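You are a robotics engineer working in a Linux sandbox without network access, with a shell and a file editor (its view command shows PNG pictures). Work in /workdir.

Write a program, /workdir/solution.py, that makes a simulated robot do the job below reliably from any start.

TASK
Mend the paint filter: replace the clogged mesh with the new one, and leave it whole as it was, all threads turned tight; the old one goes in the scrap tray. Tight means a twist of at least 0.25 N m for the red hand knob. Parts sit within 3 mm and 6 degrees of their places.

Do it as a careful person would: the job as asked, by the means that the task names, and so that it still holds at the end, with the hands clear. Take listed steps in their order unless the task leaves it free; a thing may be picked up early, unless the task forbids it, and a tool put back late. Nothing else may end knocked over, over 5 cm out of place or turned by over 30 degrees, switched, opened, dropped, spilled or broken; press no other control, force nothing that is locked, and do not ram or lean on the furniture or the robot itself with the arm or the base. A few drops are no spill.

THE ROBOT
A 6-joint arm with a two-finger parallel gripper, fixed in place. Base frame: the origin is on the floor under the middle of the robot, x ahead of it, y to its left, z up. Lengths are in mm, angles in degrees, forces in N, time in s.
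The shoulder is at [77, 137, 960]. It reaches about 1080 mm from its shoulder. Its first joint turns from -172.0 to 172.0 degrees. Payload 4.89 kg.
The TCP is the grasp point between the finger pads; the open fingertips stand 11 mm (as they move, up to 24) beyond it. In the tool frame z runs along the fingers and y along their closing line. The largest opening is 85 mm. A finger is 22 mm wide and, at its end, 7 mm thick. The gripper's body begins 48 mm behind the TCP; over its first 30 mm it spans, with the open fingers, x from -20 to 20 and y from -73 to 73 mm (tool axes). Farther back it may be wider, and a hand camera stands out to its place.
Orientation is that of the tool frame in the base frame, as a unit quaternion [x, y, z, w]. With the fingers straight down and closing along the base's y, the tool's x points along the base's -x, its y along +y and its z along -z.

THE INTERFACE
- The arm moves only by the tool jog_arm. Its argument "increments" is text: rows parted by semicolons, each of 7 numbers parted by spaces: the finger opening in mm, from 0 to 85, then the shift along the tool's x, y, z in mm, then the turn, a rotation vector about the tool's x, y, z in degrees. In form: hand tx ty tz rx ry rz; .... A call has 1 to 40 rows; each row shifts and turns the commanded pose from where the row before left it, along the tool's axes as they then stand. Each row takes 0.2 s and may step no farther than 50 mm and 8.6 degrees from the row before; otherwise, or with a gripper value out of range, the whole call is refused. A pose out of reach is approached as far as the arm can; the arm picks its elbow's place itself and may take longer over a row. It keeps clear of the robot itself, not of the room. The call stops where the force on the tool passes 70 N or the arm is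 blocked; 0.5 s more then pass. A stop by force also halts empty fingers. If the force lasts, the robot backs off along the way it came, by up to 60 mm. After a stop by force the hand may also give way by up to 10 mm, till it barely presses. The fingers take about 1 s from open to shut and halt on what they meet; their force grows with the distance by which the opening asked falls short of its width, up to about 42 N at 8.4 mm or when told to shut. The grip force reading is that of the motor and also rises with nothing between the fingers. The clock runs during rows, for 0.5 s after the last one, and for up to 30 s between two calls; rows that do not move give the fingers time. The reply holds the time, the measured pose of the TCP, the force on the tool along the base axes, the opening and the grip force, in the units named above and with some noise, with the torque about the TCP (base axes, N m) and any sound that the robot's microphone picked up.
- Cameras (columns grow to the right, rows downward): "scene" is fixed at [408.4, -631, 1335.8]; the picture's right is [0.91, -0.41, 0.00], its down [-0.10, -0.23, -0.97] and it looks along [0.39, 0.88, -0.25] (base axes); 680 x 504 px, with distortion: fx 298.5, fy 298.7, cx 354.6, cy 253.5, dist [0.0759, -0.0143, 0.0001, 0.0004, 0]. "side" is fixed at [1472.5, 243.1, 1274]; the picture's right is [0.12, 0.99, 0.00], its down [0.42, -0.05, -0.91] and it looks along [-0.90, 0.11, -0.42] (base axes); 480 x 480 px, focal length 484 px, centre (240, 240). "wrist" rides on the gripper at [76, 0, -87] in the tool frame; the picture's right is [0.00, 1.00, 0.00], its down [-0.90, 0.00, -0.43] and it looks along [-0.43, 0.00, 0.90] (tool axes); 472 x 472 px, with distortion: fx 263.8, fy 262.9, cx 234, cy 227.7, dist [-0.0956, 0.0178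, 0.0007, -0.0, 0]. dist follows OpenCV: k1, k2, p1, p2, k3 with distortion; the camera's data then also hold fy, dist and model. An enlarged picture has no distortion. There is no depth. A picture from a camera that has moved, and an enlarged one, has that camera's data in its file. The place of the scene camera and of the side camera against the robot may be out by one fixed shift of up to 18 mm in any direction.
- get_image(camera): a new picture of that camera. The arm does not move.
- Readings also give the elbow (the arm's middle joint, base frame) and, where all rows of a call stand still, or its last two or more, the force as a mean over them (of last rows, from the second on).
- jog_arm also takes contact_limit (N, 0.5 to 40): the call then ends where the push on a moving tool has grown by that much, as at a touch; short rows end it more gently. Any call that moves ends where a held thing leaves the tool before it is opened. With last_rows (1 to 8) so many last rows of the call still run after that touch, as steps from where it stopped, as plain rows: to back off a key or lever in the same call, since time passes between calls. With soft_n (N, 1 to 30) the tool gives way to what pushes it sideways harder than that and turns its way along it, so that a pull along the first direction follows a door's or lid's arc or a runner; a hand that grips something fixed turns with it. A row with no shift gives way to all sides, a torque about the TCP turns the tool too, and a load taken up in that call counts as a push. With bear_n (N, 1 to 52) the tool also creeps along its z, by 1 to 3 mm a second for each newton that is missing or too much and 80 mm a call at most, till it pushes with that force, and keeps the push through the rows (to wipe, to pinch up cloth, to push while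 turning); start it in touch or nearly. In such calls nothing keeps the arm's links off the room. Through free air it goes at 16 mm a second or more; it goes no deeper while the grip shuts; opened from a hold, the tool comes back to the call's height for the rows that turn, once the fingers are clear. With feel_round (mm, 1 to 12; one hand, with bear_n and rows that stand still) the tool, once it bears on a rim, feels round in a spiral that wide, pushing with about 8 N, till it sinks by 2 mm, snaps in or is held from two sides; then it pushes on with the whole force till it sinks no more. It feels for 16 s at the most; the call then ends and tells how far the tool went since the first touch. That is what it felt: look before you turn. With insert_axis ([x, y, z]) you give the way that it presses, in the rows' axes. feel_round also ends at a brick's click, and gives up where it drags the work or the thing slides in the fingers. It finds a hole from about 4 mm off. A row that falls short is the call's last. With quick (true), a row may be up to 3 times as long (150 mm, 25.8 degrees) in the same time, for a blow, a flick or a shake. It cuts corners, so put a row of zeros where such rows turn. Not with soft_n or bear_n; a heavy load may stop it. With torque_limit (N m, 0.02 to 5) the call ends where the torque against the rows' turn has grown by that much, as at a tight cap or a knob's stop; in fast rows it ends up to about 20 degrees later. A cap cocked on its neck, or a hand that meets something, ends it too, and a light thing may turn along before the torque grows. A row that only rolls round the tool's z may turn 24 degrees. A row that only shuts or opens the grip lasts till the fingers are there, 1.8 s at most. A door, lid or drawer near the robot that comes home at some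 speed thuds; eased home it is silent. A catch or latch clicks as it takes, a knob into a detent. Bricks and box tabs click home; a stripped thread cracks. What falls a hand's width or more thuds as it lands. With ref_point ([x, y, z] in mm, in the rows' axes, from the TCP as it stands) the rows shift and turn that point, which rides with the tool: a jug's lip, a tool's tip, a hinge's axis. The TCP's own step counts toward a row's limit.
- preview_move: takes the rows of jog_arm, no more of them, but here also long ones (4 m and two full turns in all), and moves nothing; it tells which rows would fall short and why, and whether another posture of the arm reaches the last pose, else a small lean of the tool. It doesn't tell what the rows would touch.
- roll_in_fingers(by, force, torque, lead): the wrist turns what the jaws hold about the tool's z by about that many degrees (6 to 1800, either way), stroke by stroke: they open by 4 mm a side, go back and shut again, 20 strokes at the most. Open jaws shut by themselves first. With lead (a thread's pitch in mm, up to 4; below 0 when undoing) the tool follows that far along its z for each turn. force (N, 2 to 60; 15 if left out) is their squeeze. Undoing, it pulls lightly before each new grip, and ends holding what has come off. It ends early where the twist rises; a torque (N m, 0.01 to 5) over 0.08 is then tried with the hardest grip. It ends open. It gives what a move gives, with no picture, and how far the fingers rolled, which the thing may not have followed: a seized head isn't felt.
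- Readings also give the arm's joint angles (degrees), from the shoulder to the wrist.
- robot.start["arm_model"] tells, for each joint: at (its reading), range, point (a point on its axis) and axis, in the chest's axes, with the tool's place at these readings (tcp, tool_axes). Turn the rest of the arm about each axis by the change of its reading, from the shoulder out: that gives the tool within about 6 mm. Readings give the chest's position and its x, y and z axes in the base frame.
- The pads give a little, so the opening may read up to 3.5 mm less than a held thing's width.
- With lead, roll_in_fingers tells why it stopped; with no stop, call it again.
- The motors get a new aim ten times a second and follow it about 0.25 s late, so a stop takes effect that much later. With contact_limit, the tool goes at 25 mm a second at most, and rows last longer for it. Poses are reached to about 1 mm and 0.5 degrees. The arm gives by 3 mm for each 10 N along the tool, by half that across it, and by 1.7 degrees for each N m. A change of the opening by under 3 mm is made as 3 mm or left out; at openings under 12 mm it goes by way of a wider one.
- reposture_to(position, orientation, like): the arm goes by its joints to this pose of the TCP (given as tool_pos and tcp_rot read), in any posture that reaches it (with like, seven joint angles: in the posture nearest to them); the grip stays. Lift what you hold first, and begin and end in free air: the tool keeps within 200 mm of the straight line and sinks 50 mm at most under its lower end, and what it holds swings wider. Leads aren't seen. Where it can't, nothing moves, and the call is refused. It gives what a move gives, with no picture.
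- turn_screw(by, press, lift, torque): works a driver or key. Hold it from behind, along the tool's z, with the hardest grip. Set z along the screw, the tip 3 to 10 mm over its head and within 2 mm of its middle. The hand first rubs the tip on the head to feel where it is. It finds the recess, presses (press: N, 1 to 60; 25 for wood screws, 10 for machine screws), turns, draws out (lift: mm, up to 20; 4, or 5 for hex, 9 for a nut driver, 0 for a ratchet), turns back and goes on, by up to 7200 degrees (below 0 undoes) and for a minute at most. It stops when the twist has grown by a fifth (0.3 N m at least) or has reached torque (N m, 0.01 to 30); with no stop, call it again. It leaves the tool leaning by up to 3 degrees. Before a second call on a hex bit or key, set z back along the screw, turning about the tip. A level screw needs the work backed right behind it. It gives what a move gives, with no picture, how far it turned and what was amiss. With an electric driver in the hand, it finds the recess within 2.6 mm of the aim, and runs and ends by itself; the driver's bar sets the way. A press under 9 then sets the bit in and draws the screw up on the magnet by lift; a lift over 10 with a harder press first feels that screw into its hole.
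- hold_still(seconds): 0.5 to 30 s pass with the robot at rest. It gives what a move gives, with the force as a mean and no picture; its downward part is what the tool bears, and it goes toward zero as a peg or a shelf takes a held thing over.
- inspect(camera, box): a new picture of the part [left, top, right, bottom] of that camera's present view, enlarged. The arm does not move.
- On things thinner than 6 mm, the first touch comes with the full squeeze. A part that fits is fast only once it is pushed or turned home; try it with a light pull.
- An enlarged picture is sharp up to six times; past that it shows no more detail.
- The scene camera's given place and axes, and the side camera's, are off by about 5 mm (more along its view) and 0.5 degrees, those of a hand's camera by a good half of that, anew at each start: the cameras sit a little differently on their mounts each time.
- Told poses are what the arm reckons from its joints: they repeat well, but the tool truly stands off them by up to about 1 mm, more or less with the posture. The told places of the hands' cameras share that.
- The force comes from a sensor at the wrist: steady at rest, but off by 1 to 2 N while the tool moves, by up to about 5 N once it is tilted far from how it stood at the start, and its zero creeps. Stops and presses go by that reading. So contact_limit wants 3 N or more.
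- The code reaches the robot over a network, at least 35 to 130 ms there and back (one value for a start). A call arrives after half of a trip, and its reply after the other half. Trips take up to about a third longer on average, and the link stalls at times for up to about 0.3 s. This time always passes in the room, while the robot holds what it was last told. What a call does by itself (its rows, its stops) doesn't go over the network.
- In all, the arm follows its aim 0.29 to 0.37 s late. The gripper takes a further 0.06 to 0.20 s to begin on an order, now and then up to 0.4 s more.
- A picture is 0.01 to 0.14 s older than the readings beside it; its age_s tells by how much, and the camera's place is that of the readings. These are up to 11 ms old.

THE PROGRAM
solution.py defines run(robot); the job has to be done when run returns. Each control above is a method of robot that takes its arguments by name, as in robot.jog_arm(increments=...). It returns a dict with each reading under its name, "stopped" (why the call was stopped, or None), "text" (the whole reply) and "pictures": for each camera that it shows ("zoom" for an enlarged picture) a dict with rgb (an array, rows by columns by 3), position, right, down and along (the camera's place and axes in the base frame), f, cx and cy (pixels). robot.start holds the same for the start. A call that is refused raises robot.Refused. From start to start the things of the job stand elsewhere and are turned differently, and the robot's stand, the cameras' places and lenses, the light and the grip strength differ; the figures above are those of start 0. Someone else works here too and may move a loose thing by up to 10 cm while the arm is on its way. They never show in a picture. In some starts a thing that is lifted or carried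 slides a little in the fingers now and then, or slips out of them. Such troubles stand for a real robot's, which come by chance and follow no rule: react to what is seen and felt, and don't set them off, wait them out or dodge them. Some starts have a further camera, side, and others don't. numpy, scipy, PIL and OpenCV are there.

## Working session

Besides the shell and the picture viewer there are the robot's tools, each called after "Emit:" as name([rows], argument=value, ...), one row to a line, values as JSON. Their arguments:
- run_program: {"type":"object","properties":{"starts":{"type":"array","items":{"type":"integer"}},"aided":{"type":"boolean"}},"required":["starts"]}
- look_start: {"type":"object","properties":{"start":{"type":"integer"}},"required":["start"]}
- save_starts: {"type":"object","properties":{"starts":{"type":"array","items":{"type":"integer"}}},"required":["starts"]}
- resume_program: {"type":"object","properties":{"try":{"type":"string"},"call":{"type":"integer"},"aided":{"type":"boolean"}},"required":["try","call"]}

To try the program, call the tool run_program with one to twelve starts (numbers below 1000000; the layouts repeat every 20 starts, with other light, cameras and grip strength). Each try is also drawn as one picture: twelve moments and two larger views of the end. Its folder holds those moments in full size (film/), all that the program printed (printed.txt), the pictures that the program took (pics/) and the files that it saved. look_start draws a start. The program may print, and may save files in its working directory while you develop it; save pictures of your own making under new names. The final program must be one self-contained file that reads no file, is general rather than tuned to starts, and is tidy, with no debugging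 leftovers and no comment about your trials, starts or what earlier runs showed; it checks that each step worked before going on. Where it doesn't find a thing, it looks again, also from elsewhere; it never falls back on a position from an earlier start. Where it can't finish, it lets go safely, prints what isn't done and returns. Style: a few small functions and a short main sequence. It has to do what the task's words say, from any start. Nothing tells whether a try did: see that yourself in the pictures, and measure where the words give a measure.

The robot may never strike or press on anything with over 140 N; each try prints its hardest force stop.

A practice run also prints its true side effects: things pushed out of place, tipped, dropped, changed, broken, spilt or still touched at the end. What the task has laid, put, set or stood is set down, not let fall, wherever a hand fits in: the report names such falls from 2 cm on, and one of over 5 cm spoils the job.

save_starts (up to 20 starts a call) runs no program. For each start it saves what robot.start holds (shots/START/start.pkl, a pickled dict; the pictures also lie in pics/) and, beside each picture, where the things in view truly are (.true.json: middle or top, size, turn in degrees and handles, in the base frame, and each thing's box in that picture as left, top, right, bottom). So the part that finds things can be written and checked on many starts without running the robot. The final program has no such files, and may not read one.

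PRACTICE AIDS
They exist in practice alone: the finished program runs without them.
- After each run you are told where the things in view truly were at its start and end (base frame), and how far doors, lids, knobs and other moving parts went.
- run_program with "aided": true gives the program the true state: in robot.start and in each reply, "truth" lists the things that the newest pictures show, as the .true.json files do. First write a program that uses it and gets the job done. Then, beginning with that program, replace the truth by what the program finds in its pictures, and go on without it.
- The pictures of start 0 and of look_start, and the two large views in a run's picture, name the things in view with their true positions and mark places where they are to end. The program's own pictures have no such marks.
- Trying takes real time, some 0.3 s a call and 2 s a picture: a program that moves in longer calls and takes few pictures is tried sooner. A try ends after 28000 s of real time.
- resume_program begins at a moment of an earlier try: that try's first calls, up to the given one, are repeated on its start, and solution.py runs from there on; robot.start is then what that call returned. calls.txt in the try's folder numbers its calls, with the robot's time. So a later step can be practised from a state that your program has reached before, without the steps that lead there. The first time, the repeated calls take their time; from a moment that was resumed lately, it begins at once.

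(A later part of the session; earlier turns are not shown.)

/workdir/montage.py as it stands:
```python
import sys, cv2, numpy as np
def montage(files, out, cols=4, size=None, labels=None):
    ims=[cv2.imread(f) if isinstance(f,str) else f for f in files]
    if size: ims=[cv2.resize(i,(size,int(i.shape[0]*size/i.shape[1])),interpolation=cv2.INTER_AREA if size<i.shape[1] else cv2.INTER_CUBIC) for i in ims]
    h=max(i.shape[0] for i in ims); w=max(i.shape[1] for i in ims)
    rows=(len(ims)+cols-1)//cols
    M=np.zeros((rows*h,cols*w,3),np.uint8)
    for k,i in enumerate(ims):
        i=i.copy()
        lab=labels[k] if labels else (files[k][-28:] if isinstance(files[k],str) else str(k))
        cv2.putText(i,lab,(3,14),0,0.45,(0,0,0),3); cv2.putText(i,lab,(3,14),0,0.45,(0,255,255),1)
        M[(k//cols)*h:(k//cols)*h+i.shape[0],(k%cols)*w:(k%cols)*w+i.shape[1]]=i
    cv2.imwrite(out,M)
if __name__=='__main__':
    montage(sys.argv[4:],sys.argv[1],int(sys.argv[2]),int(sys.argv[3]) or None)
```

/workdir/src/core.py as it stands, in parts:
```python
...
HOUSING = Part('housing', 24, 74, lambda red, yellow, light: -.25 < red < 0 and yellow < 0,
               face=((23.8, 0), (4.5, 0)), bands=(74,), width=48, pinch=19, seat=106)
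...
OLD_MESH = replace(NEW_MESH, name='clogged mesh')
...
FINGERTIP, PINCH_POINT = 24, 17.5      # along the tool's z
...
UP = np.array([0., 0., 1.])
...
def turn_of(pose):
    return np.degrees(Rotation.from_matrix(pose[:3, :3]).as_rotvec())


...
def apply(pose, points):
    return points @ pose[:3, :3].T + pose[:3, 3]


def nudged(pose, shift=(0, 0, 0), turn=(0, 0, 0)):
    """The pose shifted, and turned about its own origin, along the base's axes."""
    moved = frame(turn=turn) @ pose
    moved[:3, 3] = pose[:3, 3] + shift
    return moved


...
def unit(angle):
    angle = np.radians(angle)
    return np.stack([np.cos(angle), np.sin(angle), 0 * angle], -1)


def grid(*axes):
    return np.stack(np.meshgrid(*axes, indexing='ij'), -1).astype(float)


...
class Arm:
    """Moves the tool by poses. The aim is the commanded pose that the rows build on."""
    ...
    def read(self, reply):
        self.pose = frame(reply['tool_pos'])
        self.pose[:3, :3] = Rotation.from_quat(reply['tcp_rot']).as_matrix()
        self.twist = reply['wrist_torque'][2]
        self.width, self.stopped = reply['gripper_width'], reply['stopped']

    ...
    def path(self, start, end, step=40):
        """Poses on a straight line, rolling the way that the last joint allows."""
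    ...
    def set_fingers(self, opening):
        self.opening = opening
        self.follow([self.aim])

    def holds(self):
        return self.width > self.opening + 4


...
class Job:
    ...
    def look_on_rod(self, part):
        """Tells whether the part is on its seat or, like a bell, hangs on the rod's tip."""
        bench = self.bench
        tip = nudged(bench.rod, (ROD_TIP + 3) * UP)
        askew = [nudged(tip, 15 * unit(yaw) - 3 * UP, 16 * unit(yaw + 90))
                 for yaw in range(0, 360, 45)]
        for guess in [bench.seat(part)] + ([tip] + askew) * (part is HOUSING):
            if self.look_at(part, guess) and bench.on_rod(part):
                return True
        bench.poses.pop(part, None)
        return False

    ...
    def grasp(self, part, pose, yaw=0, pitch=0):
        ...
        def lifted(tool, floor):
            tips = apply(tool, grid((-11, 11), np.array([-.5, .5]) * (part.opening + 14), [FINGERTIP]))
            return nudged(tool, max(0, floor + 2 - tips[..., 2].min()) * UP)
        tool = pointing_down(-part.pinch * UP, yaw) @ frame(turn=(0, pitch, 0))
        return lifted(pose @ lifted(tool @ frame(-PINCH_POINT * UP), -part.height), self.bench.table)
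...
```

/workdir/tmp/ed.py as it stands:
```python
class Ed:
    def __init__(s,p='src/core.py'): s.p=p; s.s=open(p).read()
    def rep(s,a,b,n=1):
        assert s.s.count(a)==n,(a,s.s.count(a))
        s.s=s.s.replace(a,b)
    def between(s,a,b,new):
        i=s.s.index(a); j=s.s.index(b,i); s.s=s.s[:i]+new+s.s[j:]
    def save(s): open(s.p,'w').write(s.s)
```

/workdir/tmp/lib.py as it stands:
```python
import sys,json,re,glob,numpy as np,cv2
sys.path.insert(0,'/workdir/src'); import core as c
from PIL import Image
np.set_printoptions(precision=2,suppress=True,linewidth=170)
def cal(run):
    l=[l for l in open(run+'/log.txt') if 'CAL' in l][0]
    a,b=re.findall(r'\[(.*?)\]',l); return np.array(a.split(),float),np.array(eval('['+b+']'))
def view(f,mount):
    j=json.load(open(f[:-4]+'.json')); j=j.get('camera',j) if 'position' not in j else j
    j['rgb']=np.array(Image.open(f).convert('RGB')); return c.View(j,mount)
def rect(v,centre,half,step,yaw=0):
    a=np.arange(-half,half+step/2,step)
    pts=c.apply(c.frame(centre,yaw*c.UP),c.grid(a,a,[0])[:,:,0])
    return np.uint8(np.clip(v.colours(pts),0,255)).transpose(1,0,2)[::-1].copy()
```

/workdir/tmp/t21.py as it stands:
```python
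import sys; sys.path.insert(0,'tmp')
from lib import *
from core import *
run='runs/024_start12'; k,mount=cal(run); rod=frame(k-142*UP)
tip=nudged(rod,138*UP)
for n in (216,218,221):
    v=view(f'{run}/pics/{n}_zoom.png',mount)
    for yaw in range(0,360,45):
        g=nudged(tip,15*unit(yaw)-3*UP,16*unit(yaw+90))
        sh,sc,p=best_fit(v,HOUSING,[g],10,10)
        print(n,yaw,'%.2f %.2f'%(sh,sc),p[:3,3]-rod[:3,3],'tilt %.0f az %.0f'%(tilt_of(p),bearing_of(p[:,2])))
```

View /workdir/tmp/m.png

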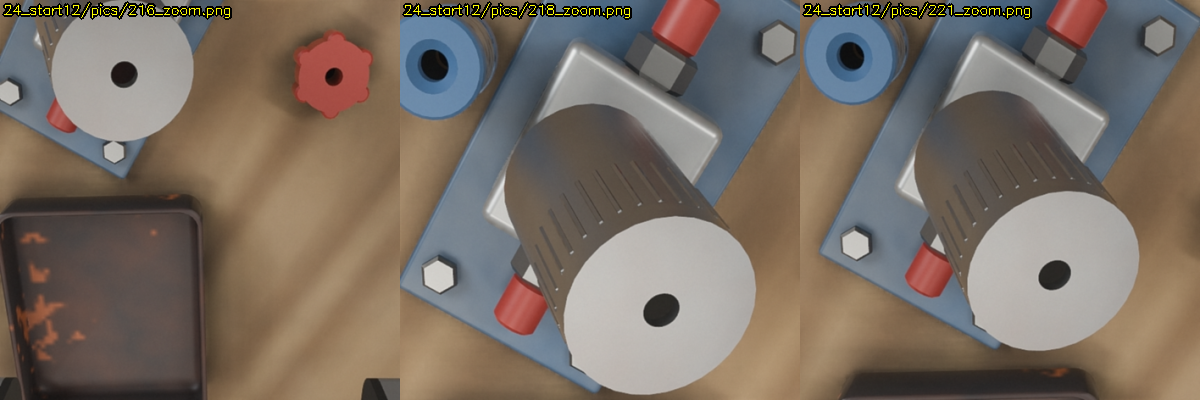

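```bash
cd /workdir && python3 - <<'E'
import sys; sys.path.insert(0,'tmp')
from ed import *
e=Ed()
e.rep('''        askew = [nudged(tip, 15 * unit(yaw) - 3 * UP, 16 * unit(yaw + 90))
                 for yaw in range(0, 360, 45)]
''','''        askew = [nudged(tip, 15 * unit(yaw), 16 * unit(yaw + 90)) for yaw in range(0, 360, 60)]
''')
e.rep('''            tips = apply(tool, grid((-11, 11), np.array([-.5, .5]) * (part.opening + 14), [FINGERTIP]))
            return nudged(tool, max(0, floor + 2 - tips[..., 2].min()) * UP)
''','''            return nudged(tool, max(0, floor + 2 - apply(tool, tips)[..., 2].min()) * UP)
        tips = grid((-11, 11), (-part.opening / 2 - 7, part.opening / 2 + 7), [FINGERTIP])
''')
e.save()
E
cat > src/exp_slip.py <<'E'

import traceback as _tb, os as _os
_follow = Arm.follow
_T = dict(job=None, n=0, rng=np.random.default_rng(int.from_bytes(_os.urandom(4), 'little')))
_T['hang'] = _T['rng'].random() < .4
_init = Job.__init__
def _job_init(self, robot):
    _init(self, robot); _T['job'] = self
Job.__init__ = _job_init
def _slippery(self, poses, **limits):
    job, rng = _T['job'], _T['rng']
    names = [f.name for f in _tb.extract_stack()]
    chance = .2 if 'skim' in names else .08 if 'approach' in names or 'pick' in names and 'rise' in names and 'unscrew' not in names else 0
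    if job and job.held is HOUSING and 'skim' in names and _T['hang']:
        _T['hang'] = False
        _follow(self, self.path(self.aim, nudged(self.aim, rng.uniform(6, 19) * unit(rng.uniform(0, 360)))))
        poses, at = [self.aim] * 5, 0
    elif not (job and job.held and job.held is not OLD_MESH and self.holds() and len(poses) > 4 and _T['n'] < 3 and rng.random() < chance):
        return _follow(self, poses, **limits)
    else:
        at = rng.integers(0, min(len(poses) - 3, 36))
    _T['n'] += 1
    rows = []
    for k, pose in enumerate(poses[:at + 3]):
        step, self.aim = inv(self.aim) @ pose, pose
        rows.append(' '.join(f'{v:.3f}' for v in (self.opening if k < at else job.held.width + 6, *step[:3, 3], *turn_of(step))))
    self.read(self.robot.jog_arm(increments='; '.join(rows)))
    self.aim = self.pose
    self.set_fingers(self.opening)
    print('TEST SLIP', job.held.name, 'at', (poses[at][:3, 3] - job.bench.rod[:3, 3]).round())
    return False
Arm.follow = _slippery
E
python3 tmp/t21.py | awk '$3>.5'; cat src/core.py src/exp_slip.py src/debug.py > solution.py && python3 -c "import ast;ast.parse(open('solution.py').read())"; awk 'length>100{print FILENAME": "FNR": "length}' src/core.py
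```

```text
216 45 0.87 0.59 [  3.17  18.66 135.13] tilt 20 az 82
216 90 0.88 0.63 [  3.16  18.66 135.29] tilt 20 az 80
216 135 0.88 0.13 [  3.17  18.66 135.13] tilt 20 az 81
218 45 0.97 0.49 [  3.45  18.64 135.17] tilt 20 az 81
218 90 0.97 0.68 [  3.44  18.63 135.21] tilt 20 az 81
221 45 0.97 0.50 [  3.42  18.64 135.19] tilt 20 az 81
221 90 0.97 0.68 [  3.42  18.64 135.21] tilt 20 az 81
src/core.py: 51: 103
src/core.py: 436: 101
src/core.py: 856: 102
src/core.py: 880: 101
```

Emit:
run_program(starts=[4,6,8,10,12,13,14,15,16,17,18,19], aided=true)

```text
start 4: the program ran to its end; ended at 1388 s after 670 calls; force stops 0; side effects: none; picture: runs/025_start4/film.png
truly, at the start (base frame, mm): new mesh middle [520.0, 305.0, 760.0], turned -62.0 degrees; filter housing middle [610.0, 375.0, 804.0], turned 0.0 degrees; brass seal collar middle [610.0, 375.0, 847.0], turned 0.0 degrees; red hand knob middle [610.0, 375.0, 865.0], turned 0.0 degrees; scrap tray top [800.0, 303.0, 739.0], turned 25.0 degrees; steel upright middle [350.0, 310.0, 827.0], turned 0.0 degrees; steel upright middle [350.0, 400.0, 827.0], turned 0.0 degrees; steel upright middle [260.0, 310.0, 827.0], turned 0.0 degrees; upright socket box middle [255.0, 238.0, 790.0], turned 0.0 degrees; steel upright middle [260.0, 400.0, 827.0], turned 0.0 degrees
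truly, at the end (base frame, mm): new mesh middle [610.0, 374.0, 792.0], turned -61.0 degrees; filter housing middle [610.0, 375.0, 804.0], turned 0.0 degrees; brass seal collar middle [610.0, 374.0, 847.0], turned 90.0 degrees; red hand knob middle [610.0, 375.0, 865.0], turned -32.0 degrees; clogged mesh middle [799.0, 303.0, 764.0], turned 60.0 degrees; scrap tray top [800.0, 303.0, 739.0], turned 25.0 degrees; steel upright middle [350.0, 400.0, 827.0], turned 0.0 degrees; leaflet middle [639.0, 647.0, 868.0], turned 16.0 degrees; steel upright middle [350.0, 310.0, 827.0], turned 0.0 degrees; scrap tray middle [800.0, 303.0, 750.0], turned 25.0 degrees; rock wool slab middle [305.0, 510.0, 826.0], turned 0.0 degrees; steel upright middle [260.0, 400.0, 827.0], turned 0.0 degrees; black leakage switch middle [928.0, 330.0, 772.0], turned 0.0 degrees; steel upright middle [260.0, 310.0, 827.0], turned 0.0 degrees; white blanking piece middle [915.0, 470.0, 746.0], turned 0.0 degrees; upright socket box middle [255.0, 238.0, 790.0], turned 0.0 degrees
TEST SLIP red knob at [ 75.  34. 121.]
Looking again: the red knob slipped out of the fingers.
TEST SLIP pressure ring at [  0.  -0. 133.]
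Looking again: the pressure ring slipped out of the fingers.
TEST SLIP pressure ring at [-33.  15. 176.]
Looking again: the pressure ring slipped out of the fingers.

start 6: the program ran to its end; ended at 927 s after 490 calls; force stops 0; side effects: none; picture: runs/025_start6/film.png
truly, at the start (base frame, mm): new mesh middle [374.0, 420.0, 760.0], turned -30.0 degrees; filter housing middle [510.0, 525.0, 804.0], turned 0.0 degrees; brass seal collar middle [510.0, 525.0, 847.0], turned 0.0 degrees; red hand knob middle [510.0, 525.0, 865.0], turned 0.0 degrees; scrap tray top [688.0, 534.0, 739.0], turned 16.0 degrees; scrap tray middle [688.0, 534.0, 750.0], turned 16.0 degrees; steel upright middle [250.0, 460.0, 827.0], turned 0.0 degrees; black leakage switch middle [828.0, 480.0, 772.0], turned 0.0 degrees
truly, at the end (base frame, mm): new mesh middle [510.0, 525.0, 792.0], turned -30.0 degrees; filter housing middle [510.0, 524.0, 804.0], turned 10.0 degrees; brass seal collar middle [509.0, 525.0, 847.0], turned 15.0 degrees; red hand knob middle [510.0, 525.0, 865.0], turned -155.0 degrees; clogged mesh middle [664.0, 527.0, 764.0], turned -30.0 degrees; scrap tray top [688.0, 534.0, 739.0], turned 16.0 degrees; scrap tray middle [688.0, 534.0, 750.0], turned 16.0 degrees; steel upright middle [250.0, 550.0, 827.0], turned 0.0 degrees; steel upright middle [250.0, 460.0, 827.0], turned 0.0 degrees; rock wool slab middle [205.0, 660.0, 826.0], turned 0.0 degrees; leaflet middle [584.0, 870.0, 868.0], turned 19.0 degrees; steel upright middle [160.0, 550.0, 827.0], turned 0.0 degrees; black leakage switch middle [828.0, 480.0, 772.0], turned 0.0 degrees; steel upright middle [160.0, 460.0, 827.0], turned 0.0 degrees; white blanking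 piece middle [815.0, 620.0, 746.0], turned 0.0 degrees; upright socket box middle [155.0, 388.0, 790.0], turned 0.0 degrees
TEST SLIP housing at [ -8.   8. 220.]
Looking again: the housing slipped out of the fingers.
TEST SLIP pressure ring at [  0.   0. 136.]
Looking again: the pressure ring slipped out of the fingers.
TEST SLIP pressure ring at [135. 135.  39.]
Looking again: the pressure ring slipped out of the fingers.

start 8: the program ran to its end; ended at 324 s after 145 calls; force stops 0; side effects: none; picture: runs/025_start8/film.png
truly, at the start (base frame, mm): new mesh middle [486.0, 536.0, 760.0], turned 88.0 degrees; filter housing middle [510.0, 475.0, 804.0], turned 0.0 degrees; brass seal collar middle [510.0, 475.0, 847.0], turned 0.0 degrees; red hand knob middle [510.0, 475.0, 865.0], turned 0.0 degrees; scrap tray top [661.0, 392.0, 739.0], turned 21.0 degrees
truly, at the end (base frame, mm): new mesh middle [486.0, 536.0, 760.0], turned 88.0 degrees; filter housing middle [510.0, 475.0, 804.0], turned 0.0 degrees; brass seal collar middle [510.0, 475.0, 847.0], turned 0.0 degrees; red hand knob middle [518.0, 605.0, 747.0], turned -162.0 degrees; scrap tray top [661.0, 392.0, 739.0], turned 21.0 degrees; steel upright middle [250.0, 500.0, 827.0], turned 0.0 degrees; steel upright middle [250.0, 410.0, 827.0], turned 0.0 degrees; rock wool slab middle [205.0, 610.0, 826.0], turned 0.0 degrees; leaflet middle [610.0, 822.0, 868.0], turned 11.0 degrees
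TEST SLIP red knob at [57. 78. 98.]
Looking again: the red knob slipped out of the fingers.
Stopped, as the place for the red knob is out of reach. Not done: take off the red knob; take off the brass collar; take off the housing; take off the pressure ring; scrap the clogged mesh; fit the new mesh; fit the pressure ring; fit the housing; fit the brass collar; fit the red knob; tighten the knob

start 10: the program ran to its end; ended at 1167 s after 586 calls; force stops 0; side effects: none; picture: runs/025_start10/film.png
truly, at the start (base frame, mm): new mesh middle [657.0, 338.0, 760.0], turned 9.0 degrees; filter housing middle [660.0, 475.0, 804.0], turned 0.0 degrees; brass seal collar middle [660.0, 475.0, 847.0], turned 0.0 degrees; red hand knob middle [660.0, 475.0, 865.0], turned 0.0 degrees; scrap tray top [731.0, 587.0, 739.0], turned 6.0 degrees; steel upright middle [400.0, 410.0, 827.0], turned 0.0 degrees; upright socket box middle [305.0, 338.0, 790.0], turned 0.0 degrees; steel upright middle [310.0, 410.0, 827.0], turned 0.0 degrees; steel upright middle [400.0, 500.0, 827.0], turned 0.0 degrees
truly, at the end (base frame, mm): new mesh middle [660.0, 475.0, 792.0], turned 24.0 degrees; filter housing middle [660.0, 474.0, 804.0], turned 8.0 degrees; brass seal collar middle [660.0, 475.0, 847.0], turned 0.0 degrees; red hand knob middle [660.0, 475.0, 865.0], turned 89.0 degrees; clogged mesh middle [731.0, 586.0, 764.0], turned 72.0 degrees; scrap tray top [731.0, 587.0, 739.0], turned 6.0 degrees; scrap tray middle [731.0, 587.0, 750.0], turned 6.0 degrees; steel upright middle [400.0, 500.0, 827.0], turned 0.0 degrees; steel upright middle [400.0, 410.0, 827.0], turned 0.0 degrees; rock wool slab middle [355.0, 610.0, 826.0],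 turned 0.0 degrees; leaflet middle [685.0, 827.0, 868.0], turned 2.0 degrees; steel upright middle [310.0, 500.0, 827.0], turned 0.0 degrees; black leakage switch middle [978.0, 430.0, 772.0], turned 0.0 degrees; steel upright middle [310.0, 410.0, 827.0], turned 0.0 degrees; white blanking piece middle [965.0, 570.0, 746.0], turned 0.0 degrees; upright socket box middle [305.0, 338.0, 790.0], turned 0.0 degrees
TEST SLIP red knob at [-56.  78. 108.]
Looking again: the red knob slipped out of the fingers.
TEST SLIP housing at [ 12. -10. 220.]
Looking again: the housing slipped out of the fingers.
Looking again: the housing is not where it was.

start 12: the program ran to its end; ended at 831 s after 420 calls; force stops 0; side effects: none; picture: runs/025_start12/film.png
truly, at the start (base frame, mm): new mesh middle [505.0, 315.0, 760.0], turned 140.0 degrees; filter housing middle [510.0, 375.0, 804.0], turned 0.0 degrees; brass seal collar middle [510.0, 375.0, 847.0], turned 0.0 degrees; red hand knob middle [510.0, 375.0, 865.0], turned 0.0 degrees; scrap tray top [654.0, 445.0, 739.0], turned 32.0 degrees
truly, at the end (base frame, mm): new mesh middle [510.0, 375.0, 792.0], turned 136.0 degrees; filter housing middle [510.0, 374.0, 804.0], turned -15.0 degrees; brass seal collar middle [510.0, 375.0, 847.0], turned -15.0 degrees; red hand knob middle [510.0, 375.0, 865.0], turned 146.0 degrees; clogged mesh middle [652.0, 445.0, 764.0], turned 60.0 degrees; scrap tray top [654.0, 445.0, 739.0], turned 32.0 degrees; scrap tray middle [654.0, 445.0, 750.0], turned 32.0 degrees; steel upright middle [250.0, 400.0, 827.0], turned 0.0 degrees; steel upright middle [250.0, 310.0, 827.0], turned 0.0 degrees; rock wool slab middle [205.0, 510.0, 826.0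], turned 0.0 degrees; steel upright middle [160.0, 400.0, 827.0], turned 0.0 degrees; black leakage switch middle [828.0, 330.0, 772.0], turned 0.0 degrees; steel upright middle [160.0, 310.0, 827.0], turned 0.0 degrees; leaflet middle [508.0, 748.0, 868.0], turned 18.0 degrees; white blanking piece middle [815.0, 470.0, 746.0], turned 0.0 degrees; upright socket box middle [155.0, 238.0, 790.0], turned 0.0 degrees
TEST SLIP red knob at [-29. 100.  74.]
Looking again: the red knob slipped out of the fingers.

start 13: the program ran to its end; ended at 1048 s after 512 calls; force stops 0; side effects: none; picture: runs/025_start13/film.png
truly, at the start (base frame, mm): new mesh middle [698.0, 378.0, 760.0], turned 86.0 degrees; filter housing middle [660.0, 475.0, 804.0], turned 0.0 degrees; brass seal collar middle [660.0, 475.0, 847.0], turned 0.0 degrees; red hand knob middle [660.0, 475.0, 865.0], turned 0.0 degrees; scrap tray top [845.0, 438.0, 739.0], turned -22.0 degrees; steel upright middle [310.0, 500.0, 827.0], turned 0.0 degrees; steel upright middle [310.0, 410.0, 827.0], turned 0.0 degrees; rock wool slab middle [355.0, 610.0, 826.0], turned 0.0 degrees; steel upright middle [400.0, 500.0, 827.0], turned 0.0 degrees; steel upright middle [400.0, 410.0, 827.0], turned 0.0 degrees; upright socket box middle [305.0, 338.0, 790.0], turned 0.0 degrees; leaflet middle [55.0, 789.0, 868.0], turned 0.0 degrees; short top track middle [60.0, 347.0, 748.0], turned 0.0 degrees
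truly, at the end (base frame, mm): new mesh middle [660.0, 475.0, 792.0], turned 104.0 degrees; filter housing middle [660.0, 475.0, 804.0], turned 45.0 degrees; brass seal collar middle [660.0, 475.0, 847.0], turned 0.0 degrees; red hand knob middle [660.0, 475.0, 865.0], turned 27.0 degrees; clogged mesh middle [823.0, 445.0, 764.0], turned -72.0 degrees; scrap tray top [845.0, 438.0, 739.0], turned -22.0 degrees; steel upright middle [400.0, 500.0, 827.0], turned 0.0 degrees; scrap tray middle [845.0, 438.0, 750.0], turned -22.0 degrees; steel upright middle [400.0, 410.0, 827.0], turned 0.0 degrees; leaflet middle [635.0, 779.0, 868.0], turned 18.0 degrees; rock wool slab middle [355.0, 610.0, 826.0], turned 0.0 degrees; steel upright middle [310.0, 500.0, 827.0], turned 0.0 degrees; black leakage switch middle [978.0, 430.0, 772.0], turned 0.0 degrees; steel upright middle [310.0, 410.0, 827.0], turned 0.0 degrees; white blanking piece middle [965.0, 570.0, 746.0], turned 0.0 degrees; upright socket box middle [305.0, 338.0, 790.0], turned 0.0 degrees
TEST SLIP red knob at [  0.  -0. 172.]
Looking again: the red knob slipped out of the fingers.
TEST SLIP red knob at [ -0.   0. 175.]
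Looking again: the red knob slipped out of the fingers.
TEST SLIP red knob at [ 28.  40. 174.]
Looking again: the red knob slipped out of the fingers.
Looking again: the clogged mesh slipped out of the fingers.

start 14: the program ran to its end; ended at 1085 s after 530 calls; force stops 0; side effects: none; picture: runs/025_start14/film.png
truly, at the start (base frame, mm): new mesh middle [391.0, 420.0, 760.0], turned 169.0 degrees; filter housing middle [560.0, 525.0, 804.0], turned 0.0 degrees; brass seal collar middle [560.0, 525.0, 847.0], turned 0.0 degrees; red hand knob middle [560.0, 525.0, 865.0], turned 0.0 degrees; scrap tray top [764.0, 480.0, 739.0], turned 22.0 degrees; steel upright middle [210.0, 550.0, 827.0], turned 0.0 degrees; steel upright middle [210.0, 460.0, 827.0], turned 0.0 degrees; steel upright middle [300.0, 550.0, 827.0], turned 0.0 degrees; steel upright middle [300.0, 460.0, 827.0], turned 0.0 degrees; rock wool slab middle [255.0, 660.0, 826.0], turned 0.0 degrees; upright socket box middle [205.0, 388.0, 790.0], turned 0.0 degrees; short top track middle [-40.0, 397.0, 748.0], turned 0.0 degrees
truly, at the end (base frame, mm): new mesh middle [560.0, 525.0, 792.0], turned 169.0 degrees; filter housing middle [560.0, 525.0, 804.0], turned 105.0 degrees; brass seal collar middle [560.0, 525.0, 847.0], turned 72.0 degrees; red hand knob middle [560.0, 525.0, 865.0], turned 142.0 degrees; clogged mesh middle [759.0, 493.0, 764.0], turned 30.0 degrees; scrap tray top [764.0, 480.0, 739.0], turned 22.0 degrees; leaflet middle [546.0, 794.0, 868.0], turned 12.0 degrees; steel upright middle [300.0, 550.0, 827.0], turned 0.0 degrees; steel upright middle [300.0, 460.0, 827.0], turned 0.0 degrees; scrap tray middle [764.0, 480.0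, 750.0], turned 22.0 degrees; rock wool slab middle [255.0, 660.0, 826.0], turned 0.0 degrees; steel upright middle [210.0, 550.0, 827.0], turned 0.0 degrees; black leakage switch middle [878.0, 480.0, 772.0], turned 0.0 degrees; steel upright middle [210.0, 460.0, 827.0], turned 0.0 degrees; white blanking piece middle [865.0, 620.0, 746.0], turned 0.0 degrees; upright socket box middle [205.0, 388.0, 790.0], turned 0.0 degrees
TEST SLIP brass collar at [136.  75.  35.]
Looking again: the brass collar slipped out of the fingers.
TEST SLIP brass collar at [137.  74.  52.]
Looking again: the brass collar slipped out of the fingers.
TEST SLIP brass collar at [ 16.   9. 181.]
Looking again: the brass collar slipped out of the fingers.

start 15: the program ran to its end; ended at 1097 s after 541 calls; force stops 0; side effects: none; picture: runs/025_start15/film.png
truly, at the start (base frame, mm): new mesh middle [783.0, 60.0, 760.0], turned 89.0 degrees; filter housing middle [732.0, 11.0, 804.0], turned -45.0 degrees; brass seal collar middle [732.0, 11.0, 847.0], turned -45.0 degrees; red hand knob middle [732.0, 11.0, 865.0], turned -45.0 degrees; scrap tray top [813.0, -118.0, 739.0], turned -58.0 degrees; steel upright middle [438.0, 212.0, 827.0], turned -45.0 degrees; steel upright middle [502.0, 276.0, 827.0], turned -45.0 degrees; steel upright middle [502.0, 149.0, 827.0], turned -45.0 degrees; upright socket box middle [384.0, 165.0, 790.0], turned -45.0 degrees; steel upright middle [566.0, 212.0, 827.0], turned -45.0 degrees; rock wool slab middle [612.0, 322.0, 826.0], turned -45.0 degrees; short top track middle [217.0, 344.0, 748.0], turned -45.0 degrees
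truly, at the end (base frame, mm): new mesh middle [732.0, 11.0, 792.0], turned 89.0 degrees; filter housing middle [731.0, 11.0, 804.0], turned -14.0 degrees; brass seal collar middle [732.0, 10.0, 847.0], turned -30.0 degrees; red hand knob middle [732.0, 11.0, 865.0], turned 165.0 degrees; clogged mesh middle [813.0, -119.0, 764.0], turned 0.0 degrees; scrap tray top [813.0, -118.0, 739.0], turned -58.0 degrees; scrap tray middle [813.0, -118.0, 750.0], turned -58.0 degrees; leaflet middle [921.0, 207.0, 868.0], turned -31.0 degrees; steel upright middle [566.0, 212.0, 827.0], turned -45.0 degrees; steel upright middle [502.0, 149.0, 827.0], turned -45.0 degrees; rock wool slab middle [612.0, 322.0, 826.0], turned -45.0 degrees; steel upright middle [502.0, 276.0, 827.0], turned -45.0 degrees; black leakage switch middle [925.0, -246.0, 772.0], turned -45.0 degrees; steel upright middle [438.0, 212.0, 827.0], turned -45.0 degrees; white blanking piece middle [1015.0, -138.0, 746.0], turned -45.0 degrees; upright socket box middle [384.0, 165.0, 790.0], turned -45.0 degrees
TEST SLIP red knob at [  0.   0. 172.]
Looking again: the red knob slipped out of the fingers.
TEST SLIP housing at [ -6.   3. 220.]
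Looking again: the housing slipped out of the fingers.
TEST SLIP pressure ring at [121.  14.  48.]
Looking again: the pressure ring slipped out of the fingers.
Looking again: the pressure ring is not where it was.

start 16: the program ran to its end; ended at 1314 s after 662 calls; force stops 0; side effects: none; picture: runs/025_start16/film.png
truly, at the start (base frame, mm): new mesh middle [484.0, 559.0, 760.0], turned 122.0 degrees; filter housing middle [560.0, 475.0, 804.0], turned 0.0 degrees; brass seal collar middle [560.0, 475.0, 847.0], turned 0.0 degrees; red hand knob middle [560.0, 475.0, 865.0], turned 0.0 degrees; scrap tray top [727.0, 447.0, 739.0], turned -17.0 degrees
truly, at the end (base frame, mm): new mesh middle [560.0, 475.0, 792.0], turned 105.0 degrees; filter housing middle [560.0, 474.0, 804.0], turned 27.0 degrees; brass seal collar middle [560.0, 474.0, 847.0], turned 2.0 degrees; red hand knob middle [560.0, 475.0, 865.0], turned -152.0 degrees; clogged mesh middle [727.0, 446.0, 764.0], turned 74.0 degrees; scrap tray top [727.0, 447.0, 739.0], turned -17.0 degrees; scrap tray middle [727.0, 447.0, 750.0], turned -17.0 degrees; steel upright middle [300.0, 500.0, 827.0], turned 0.0 degrees; steel upright middle [300.0, 410.0, 827.0], turned 0.0 degrees; leaflet middle [533.0, 807.0, 868.0], turned 2.0 degrees; rock wool slab middle [255.0, 610.0, 826.0], turned 0.0 degrees; steel upright middle [210.0, 500.0, 827.0], turned 0.0 degrees; black leakage switch middle [878.0, 430.0, 772.0], turned 0.0 degrees; steel upright middle [210.0, 410.0, 827.0], turned 0.0 degrees; white blanking piece middle [865.0, 570.0, 746.0], turned 0.0 degrees; upright socket box middle [205.0, 338.0, 790.0], turned 0.0 degrees
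TEST SLIP brass collar at [ 79. 105.  67.]
Looking again: the brass collar slipped out of the fingers.
TEST SLIP housing at [  5. -14. 219.]
Looking again: the housing slipped out of the fingers.
Looking again: the pressure ring is not where it was.
TEST SLIP pressure ring at [ 48.  64. 133.]
Looking again: the pressure ring slipped out of the fingers.
Looking again: the brass collar slipped out of the fingers.

start 17: the program ran to its end; ended at 1154 s after 577 calls; force stops 0; side effects: none; picture: runs/025_start17/film.png
truly, at the start (base frame, mm): new mesh middle [405.0, 376.0, 760.0], turned -12.0 degrees; filter housing middle [610.0, 425.0, 804.0], turned 0.0 degrees; brass seal collar middle [610.0, 425.0, 847.0], turned 0.0 degrees; red hand knob middle [610.0, 425.0, 865.0], turned 0.0 degrees; scrap tray top [772.0, 522.0, 739.0], turned -9.0 degrees
truly, at the end (base frame, mm): new mesh middle [610.0, 425.0, 792.0], turned -17.0 degrees; filter housing middle [610.0, 425.0, 804.0], turned 48.0 degrees; brass seal collar middle [611.0, 425.0, 847.0], turned -162.0 degrees; red hand knob middle [610.0, 425.0, 865.0], turned -154.0 degrees; clogged mesh middle [772.0, 523.0, 764.0], turned 60.0 degrees; scrap tray top [772.0, 522.0, 739.0], turned -9.0 degrees; scrap tray middle [772.0, 522.0, 750.0], turned -9.0 degrees; steel upright middle [350.0, 450.0, 827.0], turned 0.0 degrees; steel upright middle [350.0, 360.0, 827.0], turned 0.0 degrees; rock wool slab middle [305.0, 560.0, 826.0], turned 0.0 degrees; steel upright middle [260.0, 450.0, 827.0], turned 0.0 degrees; black leakage switch middle [928.0, 380.0, 772.0], turned 0.0 degrees; steel upright middle [260.0, 360.0, 827.0], turned 0.0 degrees; white blanking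 piece middle [915.0, 520.0, 746.0], turned 0.0 degrees; leaflet middle [685.0, 807.0, 868.0], turned -16.0 degrees; upright socket box middle [255.0, 288.0, 790.0], turned 0.0 degrees
TEST SLIP brass collar at [ 75. -22. 132.]
Looking again: the brass collar slipped out of the fingers.
TEST SLIP housing at [ 64. -11. 197.]
Looking again: the housing slipped out of the fingers.
TEST SLIP new mesh at [-198.  -50.   79.]
Looking again: the new mesh slipped out of the fingers.

start 18: the program ran to its end; ended at 354 s after 161 calls; force stops 0; side effects: none; picture: runs/025_start18/film.png
truly, at the start (base frame, mm): new mesh middle [624.0, 651.0, 760.0], turned -22.0 degrees; filter housing middle [710.0, 525.0, 804.0], turned 0.0 degrees; brass seal collar middle [710.0, 525.0, 847.0], turned 0.0 degrees; red hand knob middle [710.0, 525.0, 865.0], turned 0.0 degrees; scrap tray top [919.0, 491.0, 739.0], turned 7.0 degrees; steel upright middle [450.0, 460.0, 827.0], turned 0.0 degrees; steel upright middle [360.0, 460.0, 827.0], turned 0.0 degrees; steel upright middle [450.0, 550.0, 827.0], turned 0.0 degrees; upright socket box middle [355.0, 388.0, 790.0], turned 0.0 degrees; steel upright middle [360.0, 550.0, 827.0], turned 0.0 degrees; rock wool slab middle [405.0, 660.0, 826.0], turned 0.0 degrees
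truly, at the end (base frame, mm): new mesh middle [624.0, 651.0, 760.0], turned -22.0 degrees; white pressure ring middle [710.0, 525.0, 825.0], turned 0.0 degrees; filter housing middle [710.0, 524.0, 804.0], turned 0.0 degrees; brass seal collar middle [561.0, 480.0, 741.0], turned 90.0 degrees; red hand knob middle [557.0, 570.0, 747.0], turned -120.0 degrees; clogged mesh middle [710.0, 525.0, 792.0], turned 0.0 degrees; scrap tray top [919.0, 491.0, 739.0], turned 7.0 degrees; scrap tray middle [919.0, 491.0, 750.0], turned 7.0 degrees; steel upright middle [450.0, 550.0, 827.0], turned 0.0 degrees; steel upright middle [450.0, 460.0, 827.0], turned 0.0 degrees; leaflet middle [783.0, 843.0, 868.0], turned 0.0 degrees; rock wool slab middle [405.0, 660.0, 826.0], turned 0.0 degrees; black leakage switch middle [1028.0, 480.0, 772.0], turned 0.0 degrees; white blanking piece middle [1015.0, 620.0, 746.0], turned 0.0 degrees; steel upright middle [360.0, 550.0, 827.0], turned 0.0 degrees; steel upright middle [360.0, 460.0, 827.0], turned 0.0 degrees
Stopped, as the place for the housing is out of reach. Not done: take off the housing; take off the pressure ring; scrap the clogged mesh; fit the new mesh; fit the pressure ring; fit the housing; fit the brass collar; fit the red knob; tighten the knob

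start 19: the program ran to its end; ended at 901 s after 456 calls; force stops 0; side effects: none; picture: runs/025_start19/film.png
truly, at the start (base frame, mm): new mesh middle [843.0, 426.0, 760.0], turned -117.0 degrees; filter housing middle [710.0, 375.0, 804.0], turned 0.0 degrees; brass seal collar middle [710.0, 375.0, 847.0], turned 0.0 degrees; red hand knob middle [710.0, 375.0, 865.0], turned 0.0 degrees; scrap tray top [570.0, 401.0, 739.0], turned 92.0 degrees; steel upright middle [450.0, 310.0, 827.0], turned 0.0 degrees; steel upright middle [450.0, 400.0, 827.0], turned 0.0 degrees; steel upright middle [360.0, 310.0, 827.0], turned 0.0 degrees; steel upright middle [360.0, 400.0, 827.0], turned 0.0 degrees; rock wool slab middle [405.0, 510.0, 826.0], turned 0.0 degrees; upright socket box middle [355.0, 238.0, 790.0], turned 0.0 degrees; scrap tray middle [570.0, 401.0, 750.0], turned 92.0 degrees
truly, at the end (base frame, mm): new mesh middle [710.0, 374.0, 792.0], turned -120.0 degrees; filter housing middle [710.0, 374.0, 804.0], turned 42.0 degrees; brass seal collar middle [710.0, 374.0, 847.0], turned 0.0 degrees; red hand knob middle [710.0, 375.0, 865.0], turned -151.0 degrees; clogged mesh middle [570.0, 402.0, 764.0], turned -150.0 degrees; scrap tray top [570.0, 401.0, 739.0], turned 92.0 degrees; scrap tray middle [570.0, 401.0, 750.0], turned 92.0 degrees; steel upright middle [450.0, 400.0, 827.0], turned 0.0 degrees; steel upright middle [450.0, 310.0, 827.0], turned 0.0 degrees; rock wool slab middle [405.0, 510.0, 826.0], turned 0.0 degrees; leaflet middle [684.0, 724.0, 868.0], turned 19.0 degrees; black leakage switch middle [1028.0, 330.0, 772.0], turned 0.0 degrees; steel upright middle [360.0, 400.0, 827.0],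 turned 0.0 degrees; steel upright middle [360.0, 310.0, 827.0], turned 0.0 degrees; white blanking piece middle [1015.0, 470.0, 746.0], turned 0.0 degrees; upright socket box middle [355.0, 238.0, 790.0], turned 0.0 degrees
TEST SLIP new mesh at [129.  51.  63.]
Looking again: the new mesh slipped out of the fingers.
Looking again: the new mesh is not where it was.
```

```bash
cd /workdir && grep -E "PLAN|CAL|PLATE|##" runs/025_start18/log.txt | cut -c1-160; tail -22 runs/025_start18/log.txt | cut -c1-170; echo; tail -12 runs/025_start8/log.txt | cut -c1-170; ls runs/025_start18/*.png runs/025_start8/*.png runs/023_start58/*.png; grep PLAN runs/023_start58/log.txt
```

```text
   CAL [710.8 526.3 877.3] [-0.78, -0.77, -0.98, -0.26, 0.01, 0.01]
   PLATE -1.0776345733094987
   PLAN red knob [710.8 526.3 885.8] roll 30 tilt 0 gap 100 inside 0
   PLAN red knob [561.6 569.9 768.6] roll -141 tilt 1 gap 33 inside 0
## Done: take off the red knob
   PLAN brass collar [710.8 526.3 867.8] roll -0 tilt 0 gap 80 inside 0
   PLAN brass collar [560.9 482.2 761.5] roll -87 tilt 0 gap 20 inside 0
## Done: take off the brass collar
   PLAN housing [710.8 526.3 839.8] roll -0 tilt 0 gap 55 inside 0
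## Stopped, as the place for the housing is out of reach. Not done: take off the housing; take off the pressure ring; scrap the clogged mesh; fit the new mesh; 
144 315s take_off/park/set_down/rise [560.3 481.9 761.6] tilt 0.4 j6 -87.0 F [-0.1 -0.2  0.5] T 0.01 w 26.8 stopped in row 9: the force on the tool changed by as much a 
145 317s take_off/park/set_down/release/set_fingers [560.3 481.9 761.6] tilt 0.4 j6 -87.5 F [ 0.  -0.4  0.4] T 0.01 w 38.8  
146 319s let_go [560.  481.9 806.4] tilt 0.4 j6 -87.5 F [ 0.4  0.8 -0.2] T -0.02 w 38.8  
147 321s locate/look_at/fly [561.4 481.2 906.5] tilt 0.1 j6 -87.4 F [-0.4  0.5 -0.1] T 0.0 w 38.8  
148    SEE brass collar ok [561.6 481.7 747.3] off [ 0.1  0.1 -0.2] tilt 0/0 az -120 yaw 90 sc 0.70 q 0.94 err [0.6 1.7 0.3]
## Done: take off the brass collar
   PLAN housing [710.8 526.3 839.8] roll -0 tilt 0 gap 55 inside 0
149 323s take_off/pick/reach_for/set_fingers [561.4 481.2 906.5] tilt 0.1 j6 -87.4 F [-0.5  0.3 -0.3] T -0.01 w 59.7  
150 328s take_off/pick/reach_for/travel/approach/fly [709.7 527.  916.9] tilt 0.3 j6 -0.3 F [-0.3 -0.3 -0.1] T -0.01 w 59.7  
151 330s take_off/pick/reach_for/travel [709.9 527.  884.4] tilt 0.3 j6 -0.3 F [-0.2 -0.1  0.6] T 0.01 w 59.7  
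152    SEE housing ok [711.1 526.3 841. ] off [ 0.3  0.  -0.3] tilt 0/0 az -143 yaw -0 sc 0.59 q 0.86 err [1.2 1.4 0. ]
153 332s take_off/pick/reach_for [710.1 527.  873.3] tilt 0.3 j6 -0.3 F [-0.1  0.1  0.2] T 0.0 w 59.7  
154 335s take_off/pick/reach_for [710.8 527.  840. ] tilt 0.3 j6 -0.3 F [0.1 0.5 0.5] T 0.0 w 59.7  
155    SEE housing ok [711.  526.4 841.1] off [-0.1  0.1  0. ] tilt 0/0 az -128 yaw -0 sc 0.37 q 0.81 err [1.1 1.6 0.1]
156 336s take_off/pick/close_on/set_fingers [711.4 526.2 840.3] tilt 0.4 j6 0.1 F [ 1.8 -2.4  1.6] T 0.0 w 47.1  
157 342s take_off/pick/rise [710.1 527.  954.7] tilt 0.3 j6 0.1 F [ 0.3  0.4 -1.9] T -0.02 w 47.1  
158    SEE housing ok [709.5 527.3 955.5] off [-0.2  0.   0. ] tilt 0/0 az -135 yaw 0 sc 0.55 q 0.96 err [0.5 1.3 0.5]
   HOLD [ 0.4  0.5 -0.8] axis [-0.1  0.1]
## Stopped, as the place for the housing is out of reach. Not done: take off the housing; take off the pressure ring; scrap the clogged mesh; fit the new mesh; fit the pr
159 350s _run_code/let_go/rise [710.9 526.8 872.2] tilt 0.3 j6 0.0 F [ 0.8  0.  -1.6] T -0.01 w 47.1 stopped in row 30: the force on the tool changed by as much  
160 351s let_go/release/set_fingers [710.9 526.8 872.1] tilt 0.3 j6 0.0 F [ 0.4 -0.4 -0.2] T 0.0 w 60.4  
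161 354s _run_module_as_main/_run_code/let_go [710.  526.7 917.1] tilt 0.3 j6 0.0 F [-0.1  0.4 -0.1] T -0.02 w 60.4  

133 302s locate/search/survey/fly [ 440.5  540.7 1094. ] tilt 0.1 j6 27.7 F [ 0.1 -0.1  0. ] T -0.01 w 53.6  
135 305s locate/search/survey/fly [ 559.1  596.8 1094.4] tilt 0.2 j6 69.1 F [-0.1 -0.4  0. ] T -0.01 w 53.6  
137 310s locate/search/survey/fly [ 544.6  725.7 1094.6] tilt 12.0 j6 121.3 F [-0.5 -0.3  0.1] T -0.01 w 53.6  
139 314s locate/search/survey/fly [ 600.6  608.1 1094.8] tilt 0.3 j6 157.8 F [-0.1 -0.1  0. ] T -0.01 w 53.6  
   places red knob [(0.26, [521.0, 606.0]), (0.11, [484.0, 537.0]), (0.11, [262.0, 503.0]), (0.1, [721.0, 374.0]), (0.1, [505.0, 472.0]), (0.09, [813.0, 576.0])]
141 319s locate/search/pick_out/look_at/fly [ 518.   599.5 1094. ] tilt 0.3 j6 161.3 F [ 0.1 -0.1  0.1] T 0.01 w 53.6  
142    SEE red knob ok [520.6 606.1 750.9] off [-0.3  0.3 -7.5] tilt 1/180 az -135 yaw 18 sc 0.55 q 0.72 err [ 2.7  1.2 -8.1]
   FOUND red knob [  9.  130.2  16.5] tilt 1 {'new mesh': ([486.0, 536.0, 760.0], 0), 'filter housing': ([510.0, 475.0, 804.0], 0), 'brass seal collar': ([510.0, 475.0, 8
143 322s locate/look_at/fly [ 487.3  535.6 1094.6] tilt 0.3 j6 159.0 F [-0.2 -0.1 -0.3] T 0.0 w 53.6  
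144    SEE new mesh ok [487.9 536.3 784.6] off [ 0.2 -0.2 -0. ] tilt 0/0 az 154 yaw -0 sc 0.56 q 0.93 err [ 2.   0.3 -0.4]
## Stopped, as the place for the red knob is out of reach. Not done: take off the red knob; take off the brass collar; take off the housing; take off the pressure ring; s
145 324s _run_module_as_main/_run_code/let_go [ 487.1  535.6 1139.2] tilt 0.3 j6 159.1 F [-0.2 -0.6 -0.4] T -0.01 w 53.6  
runs/023_start58/film.png
runs/023_start58/map042.png
runs/023_start58/map046.png
runs/023_start58/map228.png
runs/025_start18/film.png
runs/025_start18/map042.png
runs/025_start18/map046.png
runs/025_start8/film.png
runs/025_start8/map040.png
runs/025_start8/map044.png
runs/025_start8/map140.png
   PLAN red knob [709.3 526.7 885.1] roll 30 tilt 0 gap 100 inside 0
   PLAN red knob [560.6 601.1 767.8] roll -140 tilt 1 gap 27 inside 0
   PLAN brass collar [709.3 526.7 867.1] roll -0 tilt 0 gap 80 inside 0
   PLAN brass collar [589.4 452.4 761.2] roll -121 tilt 0 gap 29 inside 0
   PLAN housing [709.3 526.7 839.1] roll -0 tilt 0 gap 55 inside 0
   PLAN housing [679.5 435.6 807.6] roll -5 tilt 0 gap 36 inside 0
   PLAN pressure ring [709.3 526.7 843.1] roll -0 tilt 0 gap 46 inside 0
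   PLAN pressure ring [798.3 435.6 761.4] roll 21 tilt 0 gap 25 inside 0
   PLAN clogged mesh [709.3 526.7 826.1] roll -0 tilt 0 gap 40 inside 0
   PLAN clogged mesh [894.4 474.7 797.9] roll -8 tilt 14 gap 11 inside 0
   PLAN new mesh [620.4 649.8 793.1] roll -5 tilt 12 gap 34 inside 0
   PLAN new mesh [706.6 524.5 825.5] roll 0 tilt 12 gap 35 inside 0
   PLAN pressure ring [799.1 436.4 761.4] roll 7 tilt 0 gap 25 inside 0
   PLAN pressure ring [709.9 526.2 843. ] roll -0 tilt 0 gap 46 inside 0
   PLAN housing [678.9 436.6 807.1] roll -5 tilt 0 gap 34 inside 0
   PLAN housing [709.9 526.2 838.9] roll -0 tilt 0 gap 50 inside 0
   PLAN brass collar [589.2 451.  761.4] roll -136 tilt 0 gap 30 inside 0
   PLAN brass collar [708.8 525.7 868.6] roll -135 tilt 0 gap 80 inside 0
   PLAN red knob [560.9 602.7 766.8] roll -142 tilt 12 gap 41 inside 0
   PLAN red knob [710.1 523.1 892.5] roll -94 tilt 12 gap 105 inside 0
   PLAN red knob [709.4 526.8 892.6] roll -30 tilt 0 gap 105 inside 0
```

```bash
cd /workdir && python3 montage.py tmp/m.png 4 400 $(ls runs/025_start18/map*.png | tail -1) $(ls runs/023_start58/map*.png | tail -1) $(ls runs/025_start8/map*.png | tail -1) $(ls runs/025_start18/pics/*_wrist.png | sed -n 6p)
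```

```text
(no output)
```

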